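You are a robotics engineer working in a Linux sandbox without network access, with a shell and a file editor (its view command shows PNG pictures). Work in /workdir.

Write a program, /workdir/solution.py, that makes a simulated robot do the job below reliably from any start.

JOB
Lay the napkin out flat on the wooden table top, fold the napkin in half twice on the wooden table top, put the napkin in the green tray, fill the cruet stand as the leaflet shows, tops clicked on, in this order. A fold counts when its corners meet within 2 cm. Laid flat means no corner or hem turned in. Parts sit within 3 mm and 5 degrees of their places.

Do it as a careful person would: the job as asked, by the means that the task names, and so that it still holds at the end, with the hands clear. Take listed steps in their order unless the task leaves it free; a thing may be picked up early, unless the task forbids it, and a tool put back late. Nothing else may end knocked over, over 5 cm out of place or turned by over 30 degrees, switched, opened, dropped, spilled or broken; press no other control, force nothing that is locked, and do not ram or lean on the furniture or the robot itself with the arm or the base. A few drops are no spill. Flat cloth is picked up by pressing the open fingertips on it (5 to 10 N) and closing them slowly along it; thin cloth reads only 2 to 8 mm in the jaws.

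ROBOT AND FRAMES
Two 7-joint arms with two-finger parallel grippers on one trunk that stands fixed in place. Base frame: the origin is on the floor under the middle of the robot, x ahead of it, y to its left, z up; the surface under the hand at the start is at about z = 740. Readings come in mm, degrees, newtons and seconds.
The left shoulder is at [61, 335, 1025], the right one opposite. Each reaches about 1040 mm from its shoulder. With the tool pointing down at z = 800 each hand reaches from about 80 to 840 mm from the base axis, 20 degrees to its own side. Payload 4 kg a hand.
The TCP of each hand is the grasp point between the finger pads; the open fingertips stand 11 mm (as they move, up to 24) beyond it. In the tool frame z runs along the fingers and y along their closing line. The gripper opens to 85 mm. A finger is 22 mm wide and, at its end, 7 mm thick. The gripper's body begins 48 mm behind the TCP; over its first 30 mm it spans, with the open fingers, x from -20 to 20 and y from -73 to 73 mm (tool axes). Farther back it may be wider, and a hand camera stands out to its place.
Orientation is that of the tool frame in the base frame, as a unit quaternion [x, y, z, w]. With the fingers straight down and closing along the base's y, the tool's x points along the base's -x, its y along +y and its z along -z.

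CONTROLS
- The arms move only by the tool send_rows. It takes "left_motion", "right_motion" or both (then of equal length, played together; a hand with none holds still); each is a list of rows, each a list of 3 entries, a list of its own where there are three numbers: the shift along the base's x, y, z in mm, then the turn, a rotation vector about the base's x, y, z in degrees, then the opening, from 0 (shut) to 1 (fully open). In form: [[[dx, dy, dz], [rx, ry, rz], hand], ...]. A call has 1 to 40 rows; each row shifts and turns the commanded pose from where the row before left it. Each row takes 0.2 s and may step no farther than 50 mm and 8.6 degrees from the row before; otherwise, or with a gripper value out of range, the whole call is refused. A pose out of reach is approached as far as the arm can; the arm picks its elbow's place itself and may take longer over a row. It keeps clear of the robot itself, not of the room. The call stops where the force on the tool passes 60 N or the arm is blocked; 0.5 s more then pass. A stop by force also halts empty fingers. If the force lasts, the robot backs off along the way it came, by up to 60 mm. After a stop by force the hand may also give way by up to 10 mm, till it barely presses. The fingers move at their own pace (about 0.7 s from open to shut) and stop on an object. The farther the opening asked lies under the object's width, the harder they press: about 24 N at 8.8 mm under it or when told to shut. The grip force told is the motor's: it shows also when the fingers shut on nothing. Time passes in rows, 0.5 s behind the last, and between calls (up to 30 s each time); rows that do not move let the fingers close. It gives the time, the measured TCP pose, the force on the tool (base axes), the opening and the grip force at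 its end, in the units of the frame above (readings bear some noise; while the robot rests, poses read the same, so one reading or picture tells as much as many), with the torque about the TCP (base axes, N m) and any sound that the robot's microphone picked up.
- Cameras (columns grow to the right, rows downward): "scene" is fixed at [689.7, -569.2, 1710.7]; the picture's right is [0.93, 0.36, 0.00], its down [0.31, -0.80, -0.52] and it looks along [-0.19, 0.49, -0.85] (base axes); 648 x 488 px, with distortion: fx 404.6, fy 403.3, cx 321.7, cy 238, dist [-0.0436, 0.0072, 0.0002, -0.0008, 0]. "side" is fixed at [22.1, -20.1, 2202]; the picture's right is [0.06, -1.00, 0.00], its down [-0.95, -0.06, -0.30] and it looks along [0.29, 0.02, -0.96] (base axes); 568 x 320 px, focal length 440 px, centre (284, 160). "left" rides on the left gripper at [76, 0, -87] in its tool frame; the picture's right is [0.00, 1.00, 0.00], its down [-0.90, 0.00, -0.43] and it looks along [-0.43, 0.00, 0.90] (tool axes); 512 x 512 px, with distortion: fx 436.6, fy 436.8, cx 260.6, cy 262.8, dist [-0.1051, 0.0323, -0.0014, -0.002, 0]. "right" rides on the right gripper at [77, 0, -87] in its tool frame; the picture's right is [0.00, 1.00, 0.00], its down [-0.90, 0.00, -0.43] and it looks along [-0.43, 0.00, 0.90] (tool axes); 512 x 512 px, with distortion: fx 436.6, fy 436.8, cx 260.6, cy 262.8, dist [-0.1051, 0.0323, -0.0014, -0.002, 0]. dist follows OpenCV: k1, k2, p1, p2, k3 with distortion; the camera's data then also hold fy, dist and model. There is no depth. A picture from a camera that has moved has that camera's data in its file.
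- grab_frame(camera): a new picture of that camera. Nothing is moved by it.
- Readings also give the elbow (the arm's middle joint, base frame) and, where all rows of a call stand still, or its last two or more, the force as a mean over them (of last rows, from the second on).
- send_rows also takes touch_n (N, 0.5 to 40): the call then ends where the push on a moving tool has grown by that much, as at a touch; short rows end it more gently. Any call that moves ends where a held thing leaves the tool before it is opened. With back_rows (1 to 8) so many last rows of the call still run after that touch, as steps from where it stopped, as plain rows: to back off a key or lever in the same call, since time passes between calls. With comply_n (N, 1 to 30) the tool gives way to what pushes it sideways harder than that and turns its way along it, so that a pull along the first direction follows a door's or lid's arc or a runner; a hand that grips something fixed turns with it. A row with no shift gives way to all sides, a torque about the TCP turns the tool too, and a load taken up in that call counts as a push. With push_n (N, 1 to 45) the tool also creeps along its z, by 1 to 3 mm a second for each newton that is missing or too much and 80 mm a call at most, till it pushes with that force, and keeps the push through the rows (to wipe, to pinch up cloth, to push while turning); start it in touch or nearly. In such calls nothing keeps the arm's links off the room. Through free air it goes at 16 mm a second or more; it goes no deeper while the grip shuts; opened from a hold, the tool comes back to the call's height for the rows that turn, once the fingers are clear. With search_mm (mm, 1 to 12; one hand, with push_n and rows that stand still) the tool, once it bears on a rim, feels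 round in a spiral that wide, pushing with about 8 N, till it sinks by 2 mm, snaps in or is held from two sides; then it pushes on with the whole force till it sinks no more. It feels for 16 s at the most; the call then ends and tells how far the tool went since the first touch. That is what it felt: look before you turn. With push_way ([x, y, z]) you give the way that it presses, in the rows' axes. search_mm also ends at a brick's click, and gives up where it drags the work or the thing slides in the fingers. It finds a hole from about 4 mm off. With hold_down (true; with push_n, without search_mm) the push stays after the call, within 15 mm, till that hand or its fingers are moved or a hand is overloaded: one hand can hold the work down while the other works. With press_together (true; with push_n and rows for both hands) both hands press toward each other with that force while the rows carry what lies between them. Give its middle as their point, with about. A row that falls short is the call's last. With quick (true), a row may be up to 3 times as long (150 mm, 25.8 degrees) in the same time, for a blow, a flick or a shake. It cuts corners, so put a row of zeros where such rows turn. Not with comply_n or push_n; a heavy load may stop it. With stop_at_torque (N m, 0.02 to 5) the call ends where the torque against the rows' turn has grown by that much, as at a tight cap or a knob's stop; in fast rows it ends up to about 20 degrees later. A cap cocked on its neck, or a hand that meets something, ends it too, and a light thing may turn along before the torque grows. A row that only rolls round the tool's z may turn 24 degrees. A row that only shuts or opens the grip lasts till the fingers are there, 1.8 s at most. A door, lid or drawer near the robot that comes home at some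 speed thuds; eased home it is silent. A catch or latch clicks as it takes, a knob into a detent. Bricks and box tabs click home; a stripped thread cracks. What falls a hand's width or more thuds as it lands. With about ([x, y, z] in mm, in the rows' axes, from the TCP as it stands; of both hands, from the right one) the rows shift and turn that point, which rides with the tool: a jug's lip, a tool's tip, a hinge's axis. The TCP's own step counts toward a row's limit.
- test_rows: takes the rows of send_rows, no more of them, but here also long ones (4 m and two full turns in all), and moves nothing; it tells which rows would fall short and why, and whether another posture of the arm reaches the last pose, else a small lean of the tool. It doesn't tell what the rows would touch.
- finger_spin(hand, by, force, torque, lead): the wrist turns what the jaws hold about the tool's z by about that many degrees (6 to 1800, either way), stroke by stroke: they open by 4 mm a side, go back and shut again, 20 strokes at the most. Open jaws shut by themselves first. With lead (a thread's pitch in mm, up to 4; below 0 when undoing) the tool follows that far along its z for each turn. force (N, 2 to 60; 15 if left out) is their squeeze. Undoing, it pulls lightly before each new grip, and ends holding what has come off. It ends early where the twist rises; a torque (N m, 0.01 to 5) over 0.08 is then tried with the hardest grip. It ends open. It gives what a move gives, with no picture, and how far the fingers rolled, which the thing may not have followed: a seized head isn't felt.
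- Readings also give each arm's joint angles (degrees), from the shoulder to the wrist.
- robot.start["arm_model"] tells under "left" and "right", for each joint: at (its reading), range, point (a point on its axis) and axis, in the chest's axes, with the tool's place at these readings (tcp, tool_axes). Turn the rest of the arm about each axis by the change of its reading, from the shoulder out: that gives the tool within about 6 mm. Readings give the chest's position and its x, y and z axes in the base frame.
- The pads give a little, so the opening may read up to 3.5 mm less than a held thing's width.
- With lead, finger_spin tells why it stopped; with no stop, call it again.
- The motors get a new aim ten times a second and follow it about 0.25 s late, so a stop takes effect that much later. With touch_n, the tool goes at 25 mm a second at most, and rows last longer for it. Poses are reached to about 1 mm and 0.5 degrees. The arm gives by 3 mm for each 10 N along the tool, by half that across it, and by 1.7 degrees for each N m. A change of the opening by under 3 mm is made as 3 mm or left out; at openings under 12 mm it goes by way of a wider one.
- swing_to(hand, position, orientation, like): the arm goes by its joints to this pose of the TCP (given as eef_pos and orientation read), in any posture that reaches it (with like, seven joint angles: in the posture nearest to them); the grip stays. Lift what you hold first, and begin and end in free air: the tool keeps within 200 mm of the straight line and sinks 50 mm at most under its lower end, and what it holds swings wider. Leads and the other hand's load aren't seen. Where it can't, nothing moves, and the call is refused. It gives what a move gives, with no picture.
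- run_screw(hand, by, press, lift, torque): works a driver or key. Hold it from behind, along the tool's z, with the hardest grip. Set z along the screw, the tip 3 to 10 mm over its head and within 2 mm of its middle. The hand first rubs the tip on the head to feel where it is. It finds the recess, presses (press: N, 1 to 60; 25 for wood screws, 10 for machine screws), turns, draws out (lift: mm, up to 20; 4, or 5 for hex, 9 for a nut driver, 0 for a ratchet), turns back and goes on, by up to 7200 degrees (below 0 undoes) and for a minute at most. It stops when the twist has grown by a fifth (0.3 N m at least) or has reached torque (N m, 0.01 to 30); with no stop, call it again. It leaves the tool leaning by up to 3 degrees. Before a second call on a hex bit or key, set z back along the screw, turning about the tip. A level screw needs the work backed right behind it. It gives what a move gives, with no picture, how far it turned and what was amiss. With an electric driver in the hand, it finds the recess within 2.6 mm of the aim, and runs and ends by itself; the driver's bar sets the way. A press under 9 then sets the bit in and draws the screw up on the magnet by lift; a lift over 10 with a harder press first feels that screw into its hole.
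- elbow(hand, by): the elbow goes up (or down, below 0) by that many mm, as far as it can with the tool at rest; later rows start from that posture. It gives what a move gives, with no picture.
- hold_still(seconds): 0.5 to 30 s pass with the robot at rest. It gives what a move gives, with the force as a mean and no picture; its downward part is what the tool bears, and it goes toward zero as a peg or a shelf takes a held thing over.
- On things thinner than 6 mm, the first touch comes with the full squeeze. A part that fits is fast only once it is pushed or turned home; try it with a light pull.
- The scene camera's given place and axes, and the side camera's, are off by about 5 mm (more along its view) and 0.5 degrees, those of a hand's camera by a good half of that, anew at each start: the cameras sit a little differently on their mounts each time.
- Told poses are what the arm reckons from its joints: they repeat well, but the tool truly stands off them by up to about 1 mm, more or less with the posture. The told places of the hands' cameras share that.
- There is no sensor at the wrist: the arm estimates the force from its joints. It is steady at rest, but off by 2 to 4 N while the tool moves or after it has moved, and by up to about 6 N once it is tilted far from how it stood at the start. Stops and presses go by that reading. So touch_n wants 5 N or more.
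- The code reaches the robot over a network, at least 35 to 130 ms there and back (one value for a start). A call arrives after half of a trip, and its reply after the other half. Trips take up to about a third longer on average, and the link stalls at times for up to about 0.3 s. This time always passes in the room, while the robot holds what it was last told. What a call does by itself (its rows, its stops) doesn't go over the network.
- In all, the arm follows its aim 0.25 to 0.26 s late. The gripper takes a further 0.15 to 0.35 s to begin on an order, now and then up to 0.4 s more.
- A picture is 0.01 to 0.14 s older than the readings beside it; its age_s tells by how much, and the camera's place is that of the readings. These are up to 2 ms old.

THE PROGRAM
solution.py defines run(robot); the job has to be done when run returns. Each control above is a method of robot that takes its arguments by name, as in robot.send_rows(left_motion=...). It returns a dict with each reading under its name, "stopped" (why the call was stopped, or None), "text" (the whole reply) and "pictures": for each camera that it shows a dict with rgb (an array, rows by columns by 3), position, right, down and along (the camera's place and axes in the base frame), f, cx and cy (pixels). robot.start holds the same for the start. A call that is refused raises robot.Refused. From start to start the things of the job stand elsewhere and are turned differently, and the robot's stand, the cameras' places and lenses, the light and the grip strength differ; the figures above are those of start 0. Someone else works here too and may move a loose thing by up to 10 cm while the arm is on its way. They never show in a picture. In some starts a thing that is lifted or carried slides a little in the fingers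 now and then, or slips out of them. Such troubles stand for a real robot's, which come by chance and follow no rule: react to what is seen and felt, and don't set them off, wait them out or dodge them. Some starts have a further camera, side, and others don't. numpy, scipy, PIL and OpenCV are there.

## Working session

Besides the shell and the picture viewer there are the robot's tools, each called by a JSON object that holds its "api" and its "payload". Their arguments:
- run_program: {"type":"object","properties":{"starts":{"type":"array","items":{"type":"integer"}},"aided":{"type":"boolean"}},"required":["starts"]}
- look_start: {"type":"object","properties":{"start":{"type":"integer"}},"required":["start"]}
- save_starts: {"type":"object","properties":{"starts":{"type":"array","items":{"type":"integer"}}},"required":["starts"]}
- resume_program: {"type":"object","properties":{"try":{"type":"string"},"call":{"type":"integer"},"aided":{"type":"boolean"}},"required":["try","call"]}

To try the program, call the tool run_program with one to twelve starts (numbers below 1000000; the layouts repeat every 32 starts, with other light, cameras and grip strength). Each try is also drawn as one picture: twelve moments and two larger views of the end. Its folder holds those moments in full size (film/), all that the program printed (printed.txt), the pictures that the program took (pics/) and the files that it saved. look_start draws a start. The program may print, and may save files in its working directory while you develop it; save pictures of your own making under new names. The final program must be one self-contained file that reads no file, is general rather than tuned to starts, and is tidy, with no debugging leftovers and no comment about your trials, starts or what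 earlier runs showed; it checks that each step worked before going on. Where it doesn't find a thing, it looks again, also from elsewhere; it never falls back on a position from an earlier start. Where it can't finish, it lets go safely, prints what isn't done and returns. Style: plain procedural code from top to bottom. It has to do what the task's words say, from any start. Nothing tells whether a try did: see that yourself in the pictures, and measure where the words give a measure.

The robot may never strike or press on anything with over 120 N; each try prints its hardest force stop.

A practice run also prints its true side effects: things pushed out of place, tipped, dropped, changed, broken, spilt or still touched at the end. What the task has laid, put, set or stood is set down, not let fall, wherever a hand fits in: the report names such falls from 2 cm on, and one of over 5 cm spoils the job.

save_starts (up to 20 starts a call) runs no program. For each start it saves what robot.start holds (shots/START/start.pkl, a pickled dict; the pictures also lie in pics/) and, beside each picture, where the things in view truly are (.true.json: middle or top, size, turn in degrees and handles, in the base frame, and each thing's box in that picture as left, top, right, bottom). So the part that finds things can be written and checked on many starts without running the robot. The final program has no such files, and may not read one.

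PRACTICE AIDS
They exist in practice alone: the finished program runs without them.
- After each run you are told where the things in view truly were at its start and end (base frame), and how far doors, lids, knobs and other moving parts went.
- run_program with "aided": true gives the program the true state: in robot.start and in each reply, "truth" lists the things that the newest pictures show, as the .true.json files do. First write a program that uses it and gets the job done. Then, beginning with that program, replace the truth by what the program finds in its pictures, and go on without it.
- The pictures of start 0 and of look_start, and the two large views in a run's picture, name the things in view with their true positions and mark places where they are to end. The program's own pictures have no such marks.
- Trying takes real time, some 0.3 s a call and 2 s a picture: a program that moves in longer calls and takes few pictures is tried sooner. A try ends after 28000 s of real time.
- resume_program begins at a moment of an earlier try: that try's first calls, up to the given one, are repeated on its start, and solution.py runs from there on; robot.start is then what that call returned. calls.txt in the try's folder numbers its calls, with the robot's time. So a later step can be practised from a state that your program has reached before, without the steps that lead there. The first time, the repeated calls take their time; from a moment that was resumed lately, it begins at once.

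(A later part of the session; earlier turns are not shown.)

{"api": "resume_program", "payload": {"try": "038_start149", "call": 105, "aided": true}}

```text
start 149: the program ran to its end; ended at 217 s after 38 calls; force stops 0; side effects: none; picture: runs/040_start149/film.png
truly, at the start (base frame, mm): napkin middle [448.0, -28.0, 754.0], its own corners [[425.0, 10.0, 741.0], [473.0, 49.0, 769.0], [588.0, -18.0, 741.0], [373.0, -118.0, 741.0]], 34% lying open; wooden table top top [685.0, -185.0, 740.0], turned -90.0 degrees; napkin tray top [458.0, 308.0, 745.0], turned -88.0 degrees; cruet stand middle [450.0, -285.0, 761.0], turned -90.0 degrees; oil cruet middle [557.0, -149.0, 794.0], turned -166.0 degrees; vinegar cruet middle [580.0, -523.0, 794.0], turned -85.0 degrees; cheese shaker middle [644.0, -231.0, 784.0], turned 170.0 degrees; chili shaker middle [562.0, -319.0, 784.0], turned 56.0 degrees; pourer middle [503.0, -527.0, 753.0], turned 74.0 degrees; pourer middle [440.0, -530.0, 753.0], turned 68.0 degrees; shaker top middle [549.0, -422.0, 756.0], turned 5.0 degrees; shaker top middle [764.0, -344.0, 748.0], turned -21.0 degrees; white serving board middle [525.0, -325.0, 744.0], turned -90.0 degrees; green tray middle [458.0, 308.0, 751.0], turned -88.0 degrees
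truly, at the end (base frame, mm): napkin middle [539.0, 46.0, 744.0], its own corners [[467.0, -34.0, 741.0], [434.0, 17.0, 741.0], [434.0, 13.0, 741.0], [480.0, -35.0, 741.0]], 28% lying open; wooden table top top [685.0, -185.0, 740.0], turned -90.0 degrees; napkin tray top [458.0, 308.0, 745.0], turned -88.0 degrees; cruet stand middle [450.0, -285.0, 761.0], turned -90.0 degrees; oil cruet middle [653.0, -319.0, 802.0], turned -166.0 degrees; vinegar cruet middle [580.0, -523.0, 794.0], turned -85.0 degrees; cheese shaker middle [638.0, -407.0, 784.0], turned 169.0 degrees; chili shaker middle [562.0, -319.0, 784.0], turned 56.0 degrees; pourer middle [503.0, -527.0, 753.0], turned 74.0 degrees; pourer middle [440.0, -530.0, 753.0], turned 68.0 degrees; shaker top middle [549.0, -422.0, 756.0], turned 5.0 degrees; shaker top middle [764.0, -344.0, 748.0], turned -21.0 degrees; white serving board middle [525.0, -325.0, 744.0], turned -90.0 degrees
  SEE n001.png 0.5 gaps 3,6 st4 sides [316. 156. 316. 157.] z [2. 1. 1. 2.] top 753.0 mid [497.  56.]
  PLY strip x002 B [661. -20.] A[-4,-4,2] B[0,0,1] C[-314,0,1] D[-317,0,2] max 317 [85.2, 85.2]
  PLY over x003 B [661. -20.] A[-4,-4,2] B[0,0,1] C[-314,0,1] D[-317,0,2] max 317 [40.4, 85.2]
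  pinch 40 l yaw 90 lean 10 o2.4
  PLY pinched x004 B [658.  -4.] A[-5,-1,2] B[0,0,1] C[-310,-2,1] D[-312,-1,1] max 312 [2.4, 85.2]
  PLY over x005 B [658.  -4.] A[-5,-1,2] B[0,0,1] C[-310,-2,1] D[-312,-1,1] max 312 [2.4, 36.4]
  pinch 36 r yaw -90 lean 14 o1.6
  PLY pinched x006 B [655.  -5.] A[-16,-7,2] B[0,0,1] C[-306,-3,1] D[-292,-16,1] max 306 [2.4, 1.6]
  gap 59.770027228657284
  PLY hang2 x008 B [335.  16.] A[16,-40,31] B[0,0,1] C[-18,0,1] D[1,-43,31] max 52 [2.4, 1.6]
  laid [331.  56.] [606.  56.] span 95 l o2.4 err 1 r o1.6 err 2
  PLY laid2 x009 B [435.  13.] A[47,-47,1] B[0,0,1] C[-1,4,1] D[33,-46,1] max 70 [2.4, 1.6]
  SEE n010.png 0.28 gaps 4,13 st27 sides [183. 152. 159. 174.] z [1. 1. 1. 1.] top 768.0 mid [536.  45.]
  PLY FOLDED x011 B [434.  13.] A[46,-48,1] B[0,0,1] C[0,4,1] D[33,-47,1] max 69 [85.2, 85.2]
DONE job t217 real 169
```

```bash
cd /workdir && cat dev/p6_cloth.py dev/p7_napkin.py | head -c 29000
```

```text
# ---------------------------------------------------------------- seeing the napkin

# The napkin's side, its stripes and the narrower stripe along each hem.
NAPKIN, STRIPE, HEM_STRIPE = 312.0, 14.65, 9.5


def napkin_shape(pictures, middle, z=TABLE + 1):
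    """The napkin as seen from straight above: its outline, anticlockwise, and its cells of one mm. None if not in view."""
    red, places = plan_view(pictures, "red", middle, 360, z, 1)
    free = on_table(places)
    red = (free & (red > 0.5)).astype(np.uint8)
    checks = cv2.morphologyEx(red, cv2.MORPH_CLOSE, disc(31))
    cloth, pale = (plan_view(pictures, name, middle, 360, z, 1)[0] for name in ("cloth", "paleness"))
    cloth = (cloth > 0.5) & (pale > 0.7 * np.median(np.r_[pale[red > 0], 0]))
    rim = cv2.dilate(red, disc(31)) & cloth & (board_distance(places[..., :2]) > 1)
    count, labels, sizes, _ = cv2.connectedComponentsWithStats(cv2.morphologyEx(checks | rim, cv2.MORPH_OPEN, disc(5)))
    if count < 2 or sizes[1:, cv2.CC_STAT_AREA].max() < 5000:
        return None
    mask = ndimage.binary_fill_holes(labels == 1 + np.argmax(sizes[1:, cv2.CC_STAT_AREA]))
    border = max(cv2.findContours(mask.astype(np.uint8), cv2.RETR_EXTERNAL, cv2.CHAIN_APPROX_NONE)[0], key=len)[:, 0]
    line = ndimage.gaussian_filter1d(places[border[:, 1], border[:, 0], :2], 1.5, axis=0, mode="wrap")
    if cv2.contourArea(line.astype(np.float32), oriented=True) < 0:
        line = line[::-1]
    return {"outline": line, "cells": places[mask][:, :2], "depth": ndimage.distance_transform_edt(mask)[mask]}


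def corner_match(picture, values, sigma):
    """How well corners (x, y, heading of the first hem) match, for each colouring of the stripes at their two hems."""
    steps = np.arange(2.0, 39.0, 3.0)
    patch = np.stack(np.meshgrid(steps, steps, indexing="ij"), -1).reshape(-1, 2)
    stripes = np.floor((patch - HEM_STRIPE) / STRIPE)
    patterns = np.array([np.array([0.0, 0.4, 1.0])[((stripes + 1 + reds) % 2).sum(1).astype(int)]
                         for reds in ((0, 0), (0, 1), (1, 0), (1, 1))])
    hems = [np.vstack([np.c_[steps, 0 * steps + side], np.c_[0 * steps + side, steps]]) for side in (2.0, -2.0)]
    frames = turn(np.outer(values[:, 2], -UP))[:, :2]
    redness, inside, outside = (
        sample(softened(picture, name, sigma / 2), project(picture, np.c_[values[:, :2], 0 * values[:, 0] + TABLE + 2][:, None] + points @ frames))
        for name, points in (("redness", patch), ("cloth", hems[0]), ("cloth", hems[1])))
    redness, patterns = (layer - layer.mean(1, keepdims=True) for layer in (redness, patterns))
    likeness = redness @ patterns.T / np.outer(np.linalg.norm(redness, axis=1) + 0.1, np.linalg.norm(patterns, axis=1))
    return likeness * np.maximum((inside - outside).mean(1, keepdims=True), 0)


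def corner_near(picture, point, yaw, reach):
    """The best match for a corner of the napkin near a point: its place, its two hems, their colours and its score."""
    guesses = grid_about(point, reach, 3, yaw + np.arange(-20, 21, 5))
    values, score = best_fit(lambda values, sigma: corner_match(picture, values, sigma).max(1), guesses, [1.5, 1.5, 3])
    second_is_red, first_is_red = divmod(int(corner_match(picture, values[None], 1.0).argmax()), 2)
    return {"point": values[:2], "hems": direction(values[2] + np.array([0, 90])).T, "red": (first_is_red, second_is_red), "score": score}


def true_corners(shape):
    """The corners of the outline, each with how well it has the stripes of the napkin's own corners."""
    line = shape["outline"]
    ahead, behind = (np.roll(line, step, axis=0) - line for step in (-22, 22))
    angle = (heading(behind.T) - heading(ahead.T)) % 360
    sharpest = np.nonzero((angle == ndimage.minimum_filter1d(angle, 31, mode="wrap")) & (angle < 135))[0]
    return [corner_near(shape["picture"], line[index], heading(ahead[index]) + angle[index] / 2 - 45, 6) for index in sharpest]


def as_rectangle(shape):
    """Straight lines through the outline's four sides: their corners, anticlockwise from the near right, their lengths and its worst stray."""
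    line = shape["outline"]
    corners = cv2.boxPoints(cv2.minAreaRect(line.astype(np.float32))).astype(float)
    corners = corners[np.argsort(heading((corners - corners.mean(0)).T))]
    for _ in range(3):
        sides = []
        for first, second in zip(corners, np.roll(corners, -1, axis=0)):
            along = unit(second - first)
            share, off = (line - first) @ along / distance(first, second), (line - first) @ [-along[1], along[0]]
            near = line[(share > 0.08) & (share < 0.92) & (np.abs(off) < 40)]
            vx, vy, x, y = cv2.fitLine(np.vstack([near, first, second]).astype(np.float32), cv2.DIST_HUBER, 2, 0.01, 0.01)[:, 0]
            sides.append([vy, -vx, vy * x - vx * y])
        corners = np.array([np.linalg.lstsq(pair[:, :2], pair[:, 2], rcond=None)[0]
                            for pair in np.stack([np.roll(sides, 1, axis=0), sides], 1)])
    stray = max(abs(cv2.pointPolygonTest(corners.astype(np.float32), point.tolist(), True)) for point in line[::3])
    gaps = np.linalg.norm(line[:, None] - corners, axis=2).min(0)
    return corners, np.linalg.norm(np.roll(corners, -1, axis=0) - corners, axis=1), max(stray, gaps.max() - 3)


def open_share(shape):
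    return len(shape["cells"]) / NAPKIN ** 2


def nothing_turned_in(shape):
    """Whether the spread napkin shows its own corners and hems. Opposite hems differ in colour; one turned in shows the wrong one."""
    rough = as_rectangle(shape)[0]
    corners = [corner_near(shape["picture"], point, heading(after - point), 9) for point, after in zip(rough, np.roll(rough, -1, axis=0))]
    points, reds = (np.array([corner[key] for corner in corners]) for key in ("point", "red"))
    colours_fit = all(reds[:, 0] == np.roll(reds[:, 1], -1)) and all(reds[:, 0] != np.roll(reds[:, 0], 2))
    dent = max(cv2.pointPolygonTest(points.astype(np.float32), point.tolist(), True) for point in shape["outline"][::3])
    shortest = np.linalg.norm(points - np.roll(points, 1, axis=0), axis=1).min()
    return colours_fit and min(corner["score"] for corner in corners) > 0.22 and dent < 11 and shortest > NAPKIN - 16


def hem_middle(picture, first, second):
    """The napkin's own middle on the side from one corner to the next: the nearest place where its stripes change."""
    along, middle = unit(second - first), (first + second) / 2
    offsets, depths = np.arange(-2 * STRIPE, 2 * STRIPE, 0.5), np.arange(3, 3 + 2 * STRIPE)
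    places = at_height(middle, TABLE + 1) + offsets[:, None, None] * at_height(along, 0) + depths[:, None] * np.cross(UP, at_height(along, 0))
    profile = sample(softened(picture, "redness", 0.5), project(picture, places)).mean(1)
    reddest = np.angle((profile - profile.mean()) @ np.exp(1j * np.pi * offsets / STRIPE)) * STRIPE / np.pi
    return middle + along * wrap(reddest + STRIPE / 2, STRIPE)


# ---------------------------------------------------------------- handling the napkin

SIDE = {"left": 1, "right": -1}
FINGERS = 24.0
# Where the fingers pinch a corner: along the hem between the hands, and in from it.
CORNER_PINCH = [37.0, 15.0]
PINCH_WIDTH = 44
# The corners of a fold have to lie closer together than this, as the outline shows them.
CORNERS_MEET = 18.0
MOST_PASSES, MOST_FOLDS = 20, 8


def near_edge():
    return state["board"]["foot"][0] + TABLE_MIDDLE[0] - TABLE_SIZE[0] / 2


def work_middle():
    """The middle of the free strip between the board, the tray, the leaflet and the table's near edge."""
    board, tray = state["board"]["foot"], state["tray"]
    tray_side = tray["foot"][1] - TRAY[0] / np.sqrt(2) * np.cos(np.radians(abs(wrap(tray["yaw"], 90)) - 45))
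    y = (board[1] + BOARD[1] / 2 + tray_side) / 2
    x = max(470.0, near_edge() + NAPKIN / 2 + 55)
    far_hem = np.array([(NAPKIN / 2 + 40, side * NAPKIN / 2, TABLE) for side in (1, -1)])
    while local(state["leaflet"], far_hem + [x, y, 0])[:, 0].max() > 0:
        x -= 4
    return np.array([x, y])


def see_napkin(place, z=TABLE + 1):
    """The whole napkin as the left camera sees it from above; it is searched for if it is not at the place."""
    if distance(position("right"), REST["right"]) > 5:
        rest("right")
    elsewhere = [work_middle() + offset for offset in ((0, 0), (0, 300), (0, -200))]
    for _ in range(7):
        picture = view_from("left", place - [45, 0], 520, 0.0)
        shape = napkin_shape([picture], place, z)
        if shape is None:
            place = elsewhere[0]
            elsewhere = elsewhere[1:] + [place]
            continue
        shape["picture"] = picture
        middle = (shape["outline"].min(0) + shape["outline"].max(0)) / 2
        around = np.c_[shape["outline"], 0 * shape["outline"][:, 0] + z][:, None] + np.mgrid[-9:10:18, -9:10:18, :1].reshape(3, -1).T
        if distance(middle, place) < 25 or distance(middle, place) < 90 and sample(picture["clear"], project(picture, around)).min() > 0.5:
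            return shape
        place = middle
    raise Unfinished("the napkin was not found")


def tip_pose(hand, tip, yaw, pitch=0.0, roll=0.0, fingers=FINGERS):
    """The pose with the fingertips' lowest edge at a point, leaning as much more as the arm's reach asks."""
    way = outward = direction(bearing(hand, tip))
    if abs(direction(yaw) @ outward) > 0.6 and tip[2] < TABLE + 40:
        way = direction(yaw)
    elif tip[0] < 420 and tip[2] > TABLE + 120 and distance(tip, SHOULDER[hand]) < 520:
        way = direction(0)
    for more in sorted(range(-48, 49, 2), key=abs) + [0]:
        axes = tool_axes(yaw, direction(yaw) * pitch + direction(yaw + 90) * roll + way * more)
        point = tip - axes[:, 2] * fingers + UP * 11 * abs(axes[2, 0])
        if wrist_in_range(hand, point, axes):
            break
    return point, axes


def pair_at(middle, z, angle, span, turns, fingers=FINGERS, lag=0.0):
    """Poses of both hands, `span` apart on a line that runs toward the left one; turns are (yaw off the line, pitch, roll).

    The right hand keeps `lag` nearer to the cloth's free end: lower while it hangs, behind once it lies.
    """
    lower = np.clip(z - TABLE - 6, 0, lag)
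    offsets = {"left": np.zeros(3), "right": -at_height(direction(angle - 90) * (lag - lower), lower)}
    return {hand: tip_pose(hand, at_height(middle + direction(angle) * SIDE[hand] * span / 2, z) + offsets[hand],
                           angle + turns[hand][0], *turns[hand][1:], fingers=fingers) for hand in turns}


def gap_between(poses, width):
    balls = hand_balls(width)
    left, right = (poses[hand][0] + balls[:, :3] @ poses[hand][1].T for hand in HANDS)
    return float((np.linalg.norm(left[:, None] - right, axis=2) - balls[:, 3] - balls[:, 3:]).min())


def strain(hand, pose, width):
    """How awkward a pose is for an arm: its lean, its wrist's turn and how near it comes to things."""
    yaw, lean = yaw_and_lean(pose[1])
    swing = abs(wrap(yaw - bearing(hand, pose[0])))
    return (np.linalg.norm(lean) / 12 + max(swing - 130, 0) ** 2 / 150 + max(5 - hand_room([pose], width), 0)
            + 50 * (not wrist_in_range(hand, *pose)))


def plan_pair(stages, span, yaws, width, roll=0.0):
    """The least awkward turns for both hands through stages (middle, z, angle), the first of them on the cloth, and their cost."""
    options = {hand: [] for hand in HANDS}
    for hand in HANDS:
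        for yaw in yaws[hand]:
            for pitch in range(-24, 25, 6):
                turns = (yaw, pitch, roll * np.sin(np.radians(yaw + 90)))
                poses = [pair_at(*stage, span, {hand: turns})[hand] for stage in stages]
                askew = abs(poses[0][1][2, 1]) * 57 - abs(roll)
                cost = np.mean([strain(hand, pose, width * (pose is poses[0])) for pose in poses]) + abs(askew)
                options[hand].append((cost, turns, poses))
    plans = [(left[0] + right[0] + max(38 - min(gap_between(dict(zip(HANDS, poses)), width) for poses in zip(left[2], right[2])), 0) / 4,
              {"left": left[1], "right": right[1]}) for left in options["left"] for right in options["right"]]
    return min(plans, key=lambda plan: plan[0])


def come_over(poses, width, height):
    """Brings the hands to a height over poses, round each other and the things. False if the arms cannot get there."""
    over = {hand: (point + UP * height, axes) for hand, (point, axes) in poses.items()}
    ways = []
    for hand in poses:
        state["grip"][hand] = width
        raise_elbow(hand)
    for level, aside in ((0, 0), (910, 0), (910, 70), (910, 150), (980, 150), (980, 240)):
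        stops = [{hand: eased(hand, at_height(point + [0, SIDE[hand] * aside, 0], max(point[2], level)), axes)
                  for hand, (point, axes) in ends.items()}
                 for ends in ({hand: (position(hand), orientation(hand)) for hand in poses}, over)]
        paths = route(stops + [over], 42)
        room = min(hand_room(path, width) for path in paths.values())
        if len(poses) == 2:
            room = min(room, *(gap_between(dict(zip(paths, both)), width) - 30 for both in zip(*paths.values())))
        ways.append((-min(room, 12) // 3, len(ways), paths))
    for _, _, paths in sorted(ways):
        if in_reach({hand: paths[hand] + [poses[hand]] for hand in poses}):
            return not follow(paths)
    return False


def holding(hands=HANDS):
    return all(opening(hand) > 0.7 for hand in hands)


def clear_off(hands=HANDS):
    """Opens the fingers a little and lifts them off the cloth."""
    set_grip(hands, [12, 24])
    follow(path_to({hand: eased(hand, position(hand) + UP * 90, orientation(hand)) for hand in hands}, 25))


def slide_fingers(ways, widths, force):
    """Takes pressed fingers through openings while each hand moves its way by half of the change, so one finger stays put."""
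    start = state["grip"][next(iter(ways))]
    steps = np.abs(np.diff([start, *widths])) / 2
    state["grip"].update({hand: float(widths[-1]) for hand in ways})
    send({f"{hand}_motion": [[[*(way * step).tolist(), 0.0], [0.0, 0.0, 0.0], float(width) / FULL_OPENING]
                             for step, width in zip(steps, widths)] for hand, way in ways.items()}, push_n=force)


def pinch_up(poses, width, way=np.zeros(2), force=8):
    """Presses the open fingertips on the cloth under them and closes them along it."""
    hands = list(poses)
    follow(path_to({hand: (point - axes[:, 2] * 6, axes) for hand, (point, axes) in poses.items()}, 8), touch_n=12)
    set_grip(hands, [width] * (force - 1), push_n=force)
    slide_fingers({hand: way for hand in hands}, np.linspace(width, 0, 6)[1:], force - 1)
    shift(hands, UP * 12, 10)


def pinch(poses, width, way=np.zeros(2)):
    """Pinches the cloth at the poses. True if each hand then holds it; if not, all have let go."""
    if not come_over(poses, width, 50):
        return False
    pinch_up(poses, width, way)
    held = holding(poses)
    if not held:
        clear_off(list(poses))
    return held


def lay_down(start, end, floor, hang, angle, span, turns, lag=0.0):
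    """Lowers hanging cloth along a curve that brushes its hem back on the table and keeps it drawn out behind the hands."""
    shares = np.linspace(0, 1, int(distance(start, end) / 13))
    heights = floor + 6 + hang * (1 - shares ** 1.6) + 24 * np.maximum(1 - shares / 0.2, 0) ** 2
    stops = [pair_at(start + (end - start) * share, z, angle, span, turns, lag=lag) for share, z in zip(shares, heights)]
    follow(route(stops[:1], 20))
    if follow(route(stops[1:])):
        follow(route(stops[-1:], 15), touch_n=15)


def plain_spots(shape):
    """Places on the napkin where both fingertips land on cloth, with room for the hand."""
    cells = shape["cells"][shape["depth"] >= min(26, 0.7 * shape["depth"].max())][::7]
    room = room_at(np.c_[cells, np.zeros(len(cells)) + TABLE + 10], ["tray"])
    return cells[room >= min(50, room.max())]


def outermost_spots(shape):
    spots = plain_spots(shape)
    return np.unique(spots[np.argmax(spots @ direction(np.arange(0, 360, 30)), axis=0)], axis=0)


def fetch_napkin(shape, aside=0.0):
    """Lifts the napkin by one end off whatever it lies on and lays it lengthwise in the free strip."""
    middle, ways = work_middle() + [0, aside], []
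    for spot in outermost_spots(shape):
        in_tray = np.abs(local(state["tray"], at_height(spot, 0))[:2]).max() < TRAY[0] / 2
        tip = at_height(spot, floor_at(spot) + 5 * in_tray)
        outward = distance(spot, shape["cells"].mean(0)) / 20 + state["random"].normal()
        ways += [(strain(hand, tip_pose(hand, tip, yaw), 44) + (hand == "right") + abs(yaw) / 200 - outward, hand, tip, yaw)
                 for hand in HANDS for yaw in range(-90, 91, 30)]
    _, hand, tip, yaw = min(ways, key=lambda way: way[0])
    state["dropped"] = []
    if hand == "right":
        rest("left")
    if pinch({hand: tip_pose(hand, tip, yaw)}, 44):
        turns, start, end = {hand: (0.0, 0.0, 0.0)}, middle + [165, 0], np.array([max(middle[0] - 180, 290), middle[1]])
        lifted = tip[:2] + (shape["cells"].mean(0) - tip[:2]) * 0.6
        follow(route([{hand: tip_pose(hand, at_height(lifted, TABLE + 370), yaw)}, pair_at(start, TABLE + 370, 0, 0, turns)], 35))
        lay_down(start, end, TABLE + 6, 345, 0, 0, turns)
        clear_off([hand])


def corner_hold(corner, hem):
    along, inward = corner["hems"][hem], corner["hems"][1 - hem]
    return {"point": corner["point"] + along * CORNER_PINCH[0] + inward * CORNER_PINCH[1], "along": along, "inward": inward,
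            "corner": corner}


def known_corners(shape):
    """The napkin's own corners in view. One that a hand has just set down is crumpled, but known from before."""
    corners = true_corners(shape)
    for place, earlier in state["dropped"]:
        corner = min(corners, key=lambda corner: distance(corner["point"], place), default=None)
        if corner and distance(corner["point"], place) < 32 and earlier["score"] > corner["score"]:
            corner.update(red=earlier["red"], score=max(corner["score"], earlier["score"] - 0.08))
    return sorted((corner for corner in corners if corner["score"] > 0.27), key=lambda corner: -corner["score"])[:5]


def ways_to_hold(shape):
    """Pairs of places to lift the napkin by, with their worth: best are two of its corners that share a hem."""
    corners, spots = known_corners(shape), [{"point": spot} for spot in outermost_spots(shape)]
    ways = [(distance(first["point"], second["point"]) / 900, first, second) for index, first in enumerate(spots) for second in spots[:index]]
    for index, first in enumerate(corners):
        for spot in spots:
            hem = int(np.argmax(first["hems"] @ (spot["point"] - first["point"])))
            ways.append((first["score"] - 0.3 + first["hems"][hem] @ (spot["point"] - first["point"]) / 800, corner_hold(first, hem), spot))
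        for second in corners[:index]:
            between = second["point"] - first["point"]
            for mine, its in ((0, 1), (1, 0), (0, 0), (1, 1)):
                stripes_fit = first["red"][mine] == second["red"][its] and first["red"][1 - mine] != second["red"][1 - its]
                facing = (first["hems"][mine] - second["hems"][its]) @ unit(between) / 2
                straight = facing > 0.93 and np.linalg.norm(between) > 255
                if np.linalg.norm(between) < NAPKIN + 12 and (stripes_fit or straight):
                    worth = first["score"] + second["score"] + (0.3 + open_share(shape) ** 2) * facing + 0.2 * (mine != its) - 0.4 * (not stripes_fit) - 0.3
                    ways.append((worth, corner_hold(first, mine), corner_hold(second, its)))
    return [way for way in ways if distance(way[1]["point"], way[2]["point"]) > 135]


def plan_spreading(left, right):
    """How the hands pinch at two places and which way they then draw the napkin out, and the cost of it."""
    between = left["point"] - right["point"]
    plan = {"middle": (left["point"] + right["point"]) / 2, "angle": heading(between), "span": np.linalg.norm(between), "off": {},
            "holds": {"left": left, "right": right}}
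    yaws, bulk = {}, 0.0
    for hand, hold in zip(HANDS, (left, right)):
        along = hold.get("along", -SIDE[hand] * unit(between))
        swing = wrap(heading(along) + SIDE[hand] * 90 - bearing(hand, hold["point"]))
        plan["off"][hand] = np.clip(swing, -135, 135) - swing
        yaws[hand] = [bearing(hand, hold["point"]) + np.clip(swing, -135, 135) - plan["angle"]]
        bulk += hold.get("inward", np.zeros(2)) @ direction(heading(along) + SIDE[hand] * 90)
    plan["way"] = 1 if bulk < -0.5 else -1
    plan["z"] = max(floor_at(left["point"]), floor_at(right["point"]))
    cost, plan["turns"] = plan_pair([(plan["middle"], plan["z"], plan["angle"])], plan["span"], yaws, PINCH_WIDTH)
    crossed = max(abs(wrap(plan["angle"] - 90)) - 95, 0)
    return cost + sum(map(abs, plan["off"].values())) / 12 + crossed / 8 + 2 * (plan["way"] < 0), plan


def choose_holds(shape, boldness):
    """The best plan to spread the napkin, or None; the bolder, the more of a chance the lesser ones get."""
    ways = [(worth + boldness * state["random"].normal(), first, second) for worth, first, second in ways_to_hold(shape)]
    plans = []
    for worth, first, second in sorted(ways, key=lambda way: -way[0])[:24]:
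        for holds in ((first, second), (second, first)):
            if holds[0]["point"][1] > holds[1]["point"][1] - 90 and all(cost > -worth for cost, _ in plans):
                cost, plan = plan_spreading(*holds)
                plans += [(cost / 15 - worth, plan)] * int(cost < 14)
    return min(plans, key=lambda entry: entry[0])[1] if plans else None


def spread(plan):
    """Lifts the napkin by two places, draws it taut and lays it down again. False if the hands found no hold."""
    span, turns, way = plan["span"], plan["turns"], plan["way"]
    if not pinch(pair_at(plan["middle"], plan["z"], plan["angle"], span, turns), PINCH_WIDTH):
        return False
    (x, y), angle = work_middle(), 90 + wrap(plan["angle"] - 90)
    end = x + NAPKIN / 2 - CORNER_PINCH[1] if way > 0 else max(near_edge() + 34, 245)
    start = max(end - 390, 235) if way > 0 else min(end + 390, x + NAPKIN / 2 + 5)
    start, end = np.array([start, y]), np.array([end, y])
    level = {hand: np.array([plan["off"][hand] - 90, 0.0, 0.0]) for hand in HANDS}
    stops = [pair_at(plan["middle"], TABLE + 110, angle, span - 12, turns)]
    for share in (0.25, 0.5, 0.75, 1.0):
        blend = {hand: level[hand] + (1 - share) * (turns[hand] + np.array([plan["angle"] - angle, 0, 0]) - level[hand]) for hand in HANDS}
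        stops.append(pair_at(plan["middle"] + ([x, y] - plan["middle"]) * share, TABLE + min(110 + 330 * share, 335),
                             angle + (90 - angle) * share, min(span - 12, span + (205 - span) * share), blend))
    follow(route(stops, 35))
    tips = [position(hand) + orientation(hand)[:, 2] * FINGERS for hand in HANDS]
    wide = np.arange(3.0, (276 - distance(*tips)) / 2, 3.0)
    if len(wide) and holding():
        follow({hand: [(position(hand) + [0, SIDE[hand] * step, 0], orientation(hand)) for step in wide] for hand in HANDS}, touch_n=6)
    span = distance(*(position(hand) + orientation(hand)[:, 2] * FINGERS for hand in HANDS)) - 4
    lay_down(start, end, TABLE, 284, 90, span, level)
    if span < 255:
        set_grip(HANDS, [0] * 4, push_n=4)
        slide_fingers({hand: np.array([0.0, SIDE[hand]]) for hand in HANDS}, [13, 28, *[PINCH_WIDTH] * 3], 4)
    clear_off()
    state["dropped"] = [(end + [way * CORNER_PINCH[1], SIDE[hand] * (span / 2 + 40)], hold["corner"])
                        for hand, hold in plan["holds"].items() if "corner" in hold]
    return True


def both_ways(stages, span, yaws, width, roll=0.0):
    """The better of the two ways to share out the ends of a line: its cost, stages and turns."""
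    plans = []
    for flip in (0, 180):
        turned = [(middle, z, angle + flip) for middle, z, angle in stages]
        crossed = max(abs(wrap(turned[0][2] - 90)) - 95, 0)
        if crossed < 45:
            cost, turns = plan_pair(turned, span, dict.fromkeys(HANDS, yaws), width, roll * (1 - flip / 90))
            plans.append((cost + crossed / 8, turned, turns))
    return min(plans, key=lambda plan: plan[0])


def smooth(shape, corners):
    """Draws ridges out of the spread napkin with the open fingertips of both hands, wherever it lies too narrow."""
    pulls = 0
    for first, second, third, fourth in (corners, np.roll(corners, -1, axis=0)):
        for share in (0.18, 0.82):
            ends = [shape["outline"][np.argmin(np.linalg.norm(shape["outline"] - a - (b - a) * share, axis=1))]
                    for a, b in ((fourth, third), (first, second))]
            width, middle = distance(*ends), np.mean(ends, axis=0)
            if width > NAPKIN - 7:
                continue
            _, ((_, _, angle),), turns = both_ways([(middle, TABLE, heading(ends[0] - ends[1]))], width - 64, (0, 180), FULL_OPENING)
            over, on = (pair_at(middle, TABLE + up, angle, width - 2 * inset, turns, fingertip_reach(FULL_OPENING))
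                        for up, inset in ((20, 32), (4, 12)))
            if come_over(over, FULL_OPENING, 25):
                follow(route([over, on], 10))
                set_grip(HANDS, [FULL_OPENING] * 4, push_n=5)
                step = at_height(direction(angle), 0) * (NAPKIN + 4 - width) / 10
                follow({hand: [(position(hand) + SIDE[hand] * step * count, orientation(hand)) for count in range(1, 6)] for hand in HANDS}, push_n=4)
                shift(HANDS, UP * 45, 25)
                pulls += 1
    return pulls


def on_free_wood(shape):
    line = np.c_[shape["outline"], np.zeros(len(shape["outline"])) + TABLE]
    return board_distance(line[:, :2]).min() > -1 and room_at(line).min() > -3


def lay_flat():
    """Works on the napkin until it lies flat on the wood: it is smoothed while that helps, and else spread anew."""
    state["dropped"] = []
    before = misses = passes = 0
    while passes < MOST_PASSES:
        shape = see_napkin(work_middle())
        corners, sides, stray = as_rectangle(shape)
        share = open_share(shape)
        if before + 0.015 < share < 0.975 and sides.min() > NAPKIN - 60 and stray < 30 and smooth(shape, corners):
            before = share
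            continue
        if share > 0.955 and nothing_turned_in(shape) and on_free_wood(shape):
            return shape
        before, passes = 0, passes + 1
        plan = misses < 2 and choose_holds(shape, 0.04 * min(passes - 1, 4) + 0.12 * misses)
        if plan:
            misses = 0 if spread(plan) else misses + 1
        else:
            fetch_napkin(shape)
            misses = 0
    raise Unfinished("the napkin could not be laid flat")


def folded_to(shape, length, width):
    """Whether the napkin's outline has the size that even layers give."""
    _, sides, stray = as_rectangle(shape)
    excess = np.sort(sides) - [width, width, length, length]
    return stray < 15 and excess.min() > -16 and excess.max() < 14


def corners_meet(shape):
    """Whether the twice folded napkin has its corners together. Those that lie apart jut from the outline as steps."""
    corners = as_rectangle(shape)[0]
    line = shape["outline"][np.linalg.norm(shape["outline"] - corners[0], axis=1) < 60]
    steps = line[np.argmax(line @ direction(heading(corners[0] - corners[2]) + np.array([-31, 31])), axis=0)] if len(line) else corners[:2]
    return folded_to(shape, NAPKIN / 2, NAPKIN / 2) and distance(*steps) < CORNERS_MEET


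def fold_first(shape):
    """Lifts the flat napkin by its midline and lays it down toward the left, so that the halves lie on each other."""
    middle, corners = work_middle(), as_rectangle(shape)[0]
    far, near = (hem_middle(shape["picture"], *corners[pair]) for pair in ([1, 2], [3, 0]))
    centre, span, start, end = (far + near) / 2, distance(far, near) - 32, middle - [0, 140], middle + [0, 125]
    stages = [(centre, TABLE, heading(far - near)), (start, TABLE + 165, 0), (end, TABLE, 0)]
    _, ((_, _, angle), (_, _, square), _), turns = both_ways(stages, span, (0, 180), 38)
    if pinch(pair_at(centre, TABLE, angle, span, turns), 38):
        follow(route([pair_at(centre - [0, 30], TABLE + 170, angle, span, turns)], 20))
        lay_down(start, end, TABLE, 135, square, span * 1.02, turns)
        clear_off()
    return see_napkin(middle)


def fold_second(shape):
    """Folds the strip across. The left hand lifts its closed side first, which raises a ridge in both layers for the right hand."""
    corners = as_rectangle(shape)[0]
    middle = np.array([work_middle()[0], corners.mean(0)[1]])
    closed, loose = (hem_middle(shape["picture"], *corners[pair]) for pair in ([2, 3], [0, 1]))
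    across, angle = unit(closed - loose), heading(closed - loose)
    left, right = closed - across * 13, loose 
```

```bash
cd /workdir && cat dev/p6_cloth.py dev/p7_napkin.py | tail -c +29001; cat dev/p8_job.py dev/p9_run.py
```

```text
+ across * 18 - [3, 0]
    centre, span, start, end = (left + right) / 2, distance(left, right), middle - [145, 0], middle + [85, 0]
    turns = {"left": (0, -8, 0), "right": (180, -8, 0)}
    if pinch({"left": tip_pose("left", at_height(left, TABLE), angle, -8)}, 38):
        raised = loose + across * np.sqrt(distance(left, loose) ** 2 - 92 ** 2)
        move("left", *tip_pose("left", at_height(raised, TABLE + 82), angle, -8), speed=15)
        point, axes = tip_pose("right", at_height(right, TABLE), angle + 180, -14)
        if come_over({"right": (point - at_height(across * 40, 0), axes)}, 36, 50):
            for width in (36, 46, 56):
                state["grip"]["right"] = width
                move("right", point + UP * 25, axes, speed=12)
                pinch_up({"right": (point, axes)}, width, force=6)
                if opening("right") > 2.4:
                    break
            follow(route([pair_at(centre - across * 10, TABLE + 92, angle, span - 3, turns, lag=18),
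                          pair_at(centre - [30, 0], TABLE + 170, angle, span, turns, lag=18)], 20))
            follow(route([pair_at(start, TABLE + 165, 90, span * 1.015, turns, lag=18)], 25))
            lay_down(start, end, TABLE, 135, 90, span * 1.015, turns, lag=18)
            set_grip(HANDS, [0] * 4, push_n=4)
            shift(HANDS, np.array([45.0, 0.0, 0.0]), 6, push_n=4)
        else:
            move("left", *tip_pose("left", at_height(left, TABLE + 8), angle, -8), speed=15)
        clear_off()
    return see_napkin(middle + [45, 0])


def locate_tray():
    """Fixes the tray's place from above; it is looked for from farther off if it is not where it was."""
    for away, reach in ((490, 30), (600, 150), (660, 150)):
        near = state["tray"]["foot"][:2]
        tray = find_patch([view_from("left", near, away, 0.0)], "tray", TRAY, TABLE + TRAY[2] - 2, near, reach, range(-45, 45, 5))
        if tray["score"] > 0.45:
            state["tray"] = tray
            return
    raise Unfinished("the tray was not found")


def put_in_tray(shape):
    """Takes the folded napkin by its far crease, one finger of each hand on it and one beyond, and lays it in the tray."""
    tray, corners, width = state["tray"], as_rectangle(shape)[0], 58
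    angle, square = heading(corners[2] - corners[1]), 90 + wrap(tray["yaw"], 90)
    ahead, span = direction(angle - 90), distance(corners[1], corners[2]) - 44
    middle = corners[1:3].mean(0) - ahead * 15
    start, end = (tray["foot"][:2] + direction(square - 90) * along for along in (-135, 54))
    stages = [(middle, TABLE + 3, angle), (start, TABLE + 165, square), (end, TABLE + 5, square)]
    _, turns = plan_pair(stages, span, dict.fromkeys(HANDS, (0, 180)), width, 8)
    if not pinch(pair_at(*stages[0], span, turns), width, -ahead):
        return see_napkin(corners.mean(0))
    turns = {hand: (*turns[hand][:2], 0.0) for hand in HANDS}
    lifted = middle - ahead * 60
    follow(route([pair_at(lifted + (start - lifted) * share, TABLE + 215, angle + (square - angle) * share, span, turns)
                  for share in (0.0, 0.33, 0.67, 1.0)], 22))
    lay_down(start, end, TABLE + 9, 150, square, span, turns)
    clear_off()
    return see_napkin(tray["foot"][:2], TABLE + 9)


def in_tray(shape):
    line = np.c_[shape["outline"], np.zeros(len(shape["outline"]))]
    return np.abs(local(state["tray"], line)[:, :2]).max() < TRAY[0] / 2 - 6


def uncover_stand():
    """Takes the napkin off the stand, if it lies on it."""
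    for _ in range(3):
        shape = see_napkin(work_middle() - [0, 60])
        if "stand" in state:
            top = state["stand"]["foot"] + np.mgrid[-55:56:5, -55:56:5, 26:27].reshape(3, -1).T @ turn([0, 0, -state["stand"]["yaw"]])
            if sample(softened(shape["picture"], "red", 1.0), project(shape["picture"], top)).mean() < 0.04:
                return
        fetch_napkin(shape, 70)
        rest("left")
        survey(["stand"])


def do_napkin():
    """A fold whose corners do not meet is shaken out and made anew."""
    for _ in range(MOST_FOLDS):
        shape = fold_first(lay_flat())
        if not folded_to(shape, NAPKIN, NAPKIN / 2):
            continue
        shape = fold_second(shape)
        for _ in range(3):
            if corners_meet(shape):
                locate_tray()
                shape = put_in_tray(see_napkin(shape["cells"].mean(0)))
                if in_tray(shape) and corners_meet(shape):
                    return
    raise Unfinished("the napkin could not be folded neatly and put in the tray")


# ---------------------------------------------------------------- the job

def clear_work_area():
    """Moves the bottles and the stand out of the strip where the napkin is to be spread."""
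    if "stand" not in state:
        uncover_stand()
        rest("left")
    for name in KINDS:
        persist(park_part, name)
    uncover_stand()
    rest("left")
    persist(park_stand)


def let_go_safely():
    """Sets down whatever the hands still hold and lifts them."""
    for hand in HANDS:
        if state["grip"][hand] == 0:
            shift([hand], UP * (TABLE + 15 - position(hand)[2]), 8, touch_n=7)
            set_grip([hand], [min(opening(hand) + 24, FULL_OPENING)])
            withdraw(hand, 70)
    state.pop("held", None)


def attempt(what, step, *arguments):
    """Takes a step of the job; where it fails, lets go and tells what is not done."""
    try:
        step(*arguments)
    except (Unfinished, state["robot"].Refused) as reason:
        print(f"Not done: {what} ({reason})")
        let_go_safely()
        return False
    return True


def run(robot):
    state.update(robot=robot, reply=robot.start, grip=dict.fromkeys(HANDS, FULL_OPENING), cameras={}, placed=[], clicks=0,
                 random=np.random.default_rng(0))
    if attempt("any of the job", first_look):
        attempt("clearing a place for the napkin", clear_work_area)
        attempt("the napkin", do_napkin)
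        attempt("the cruet stand", fill_stand)
        for hand in HANDS:
            rest(hand)
```

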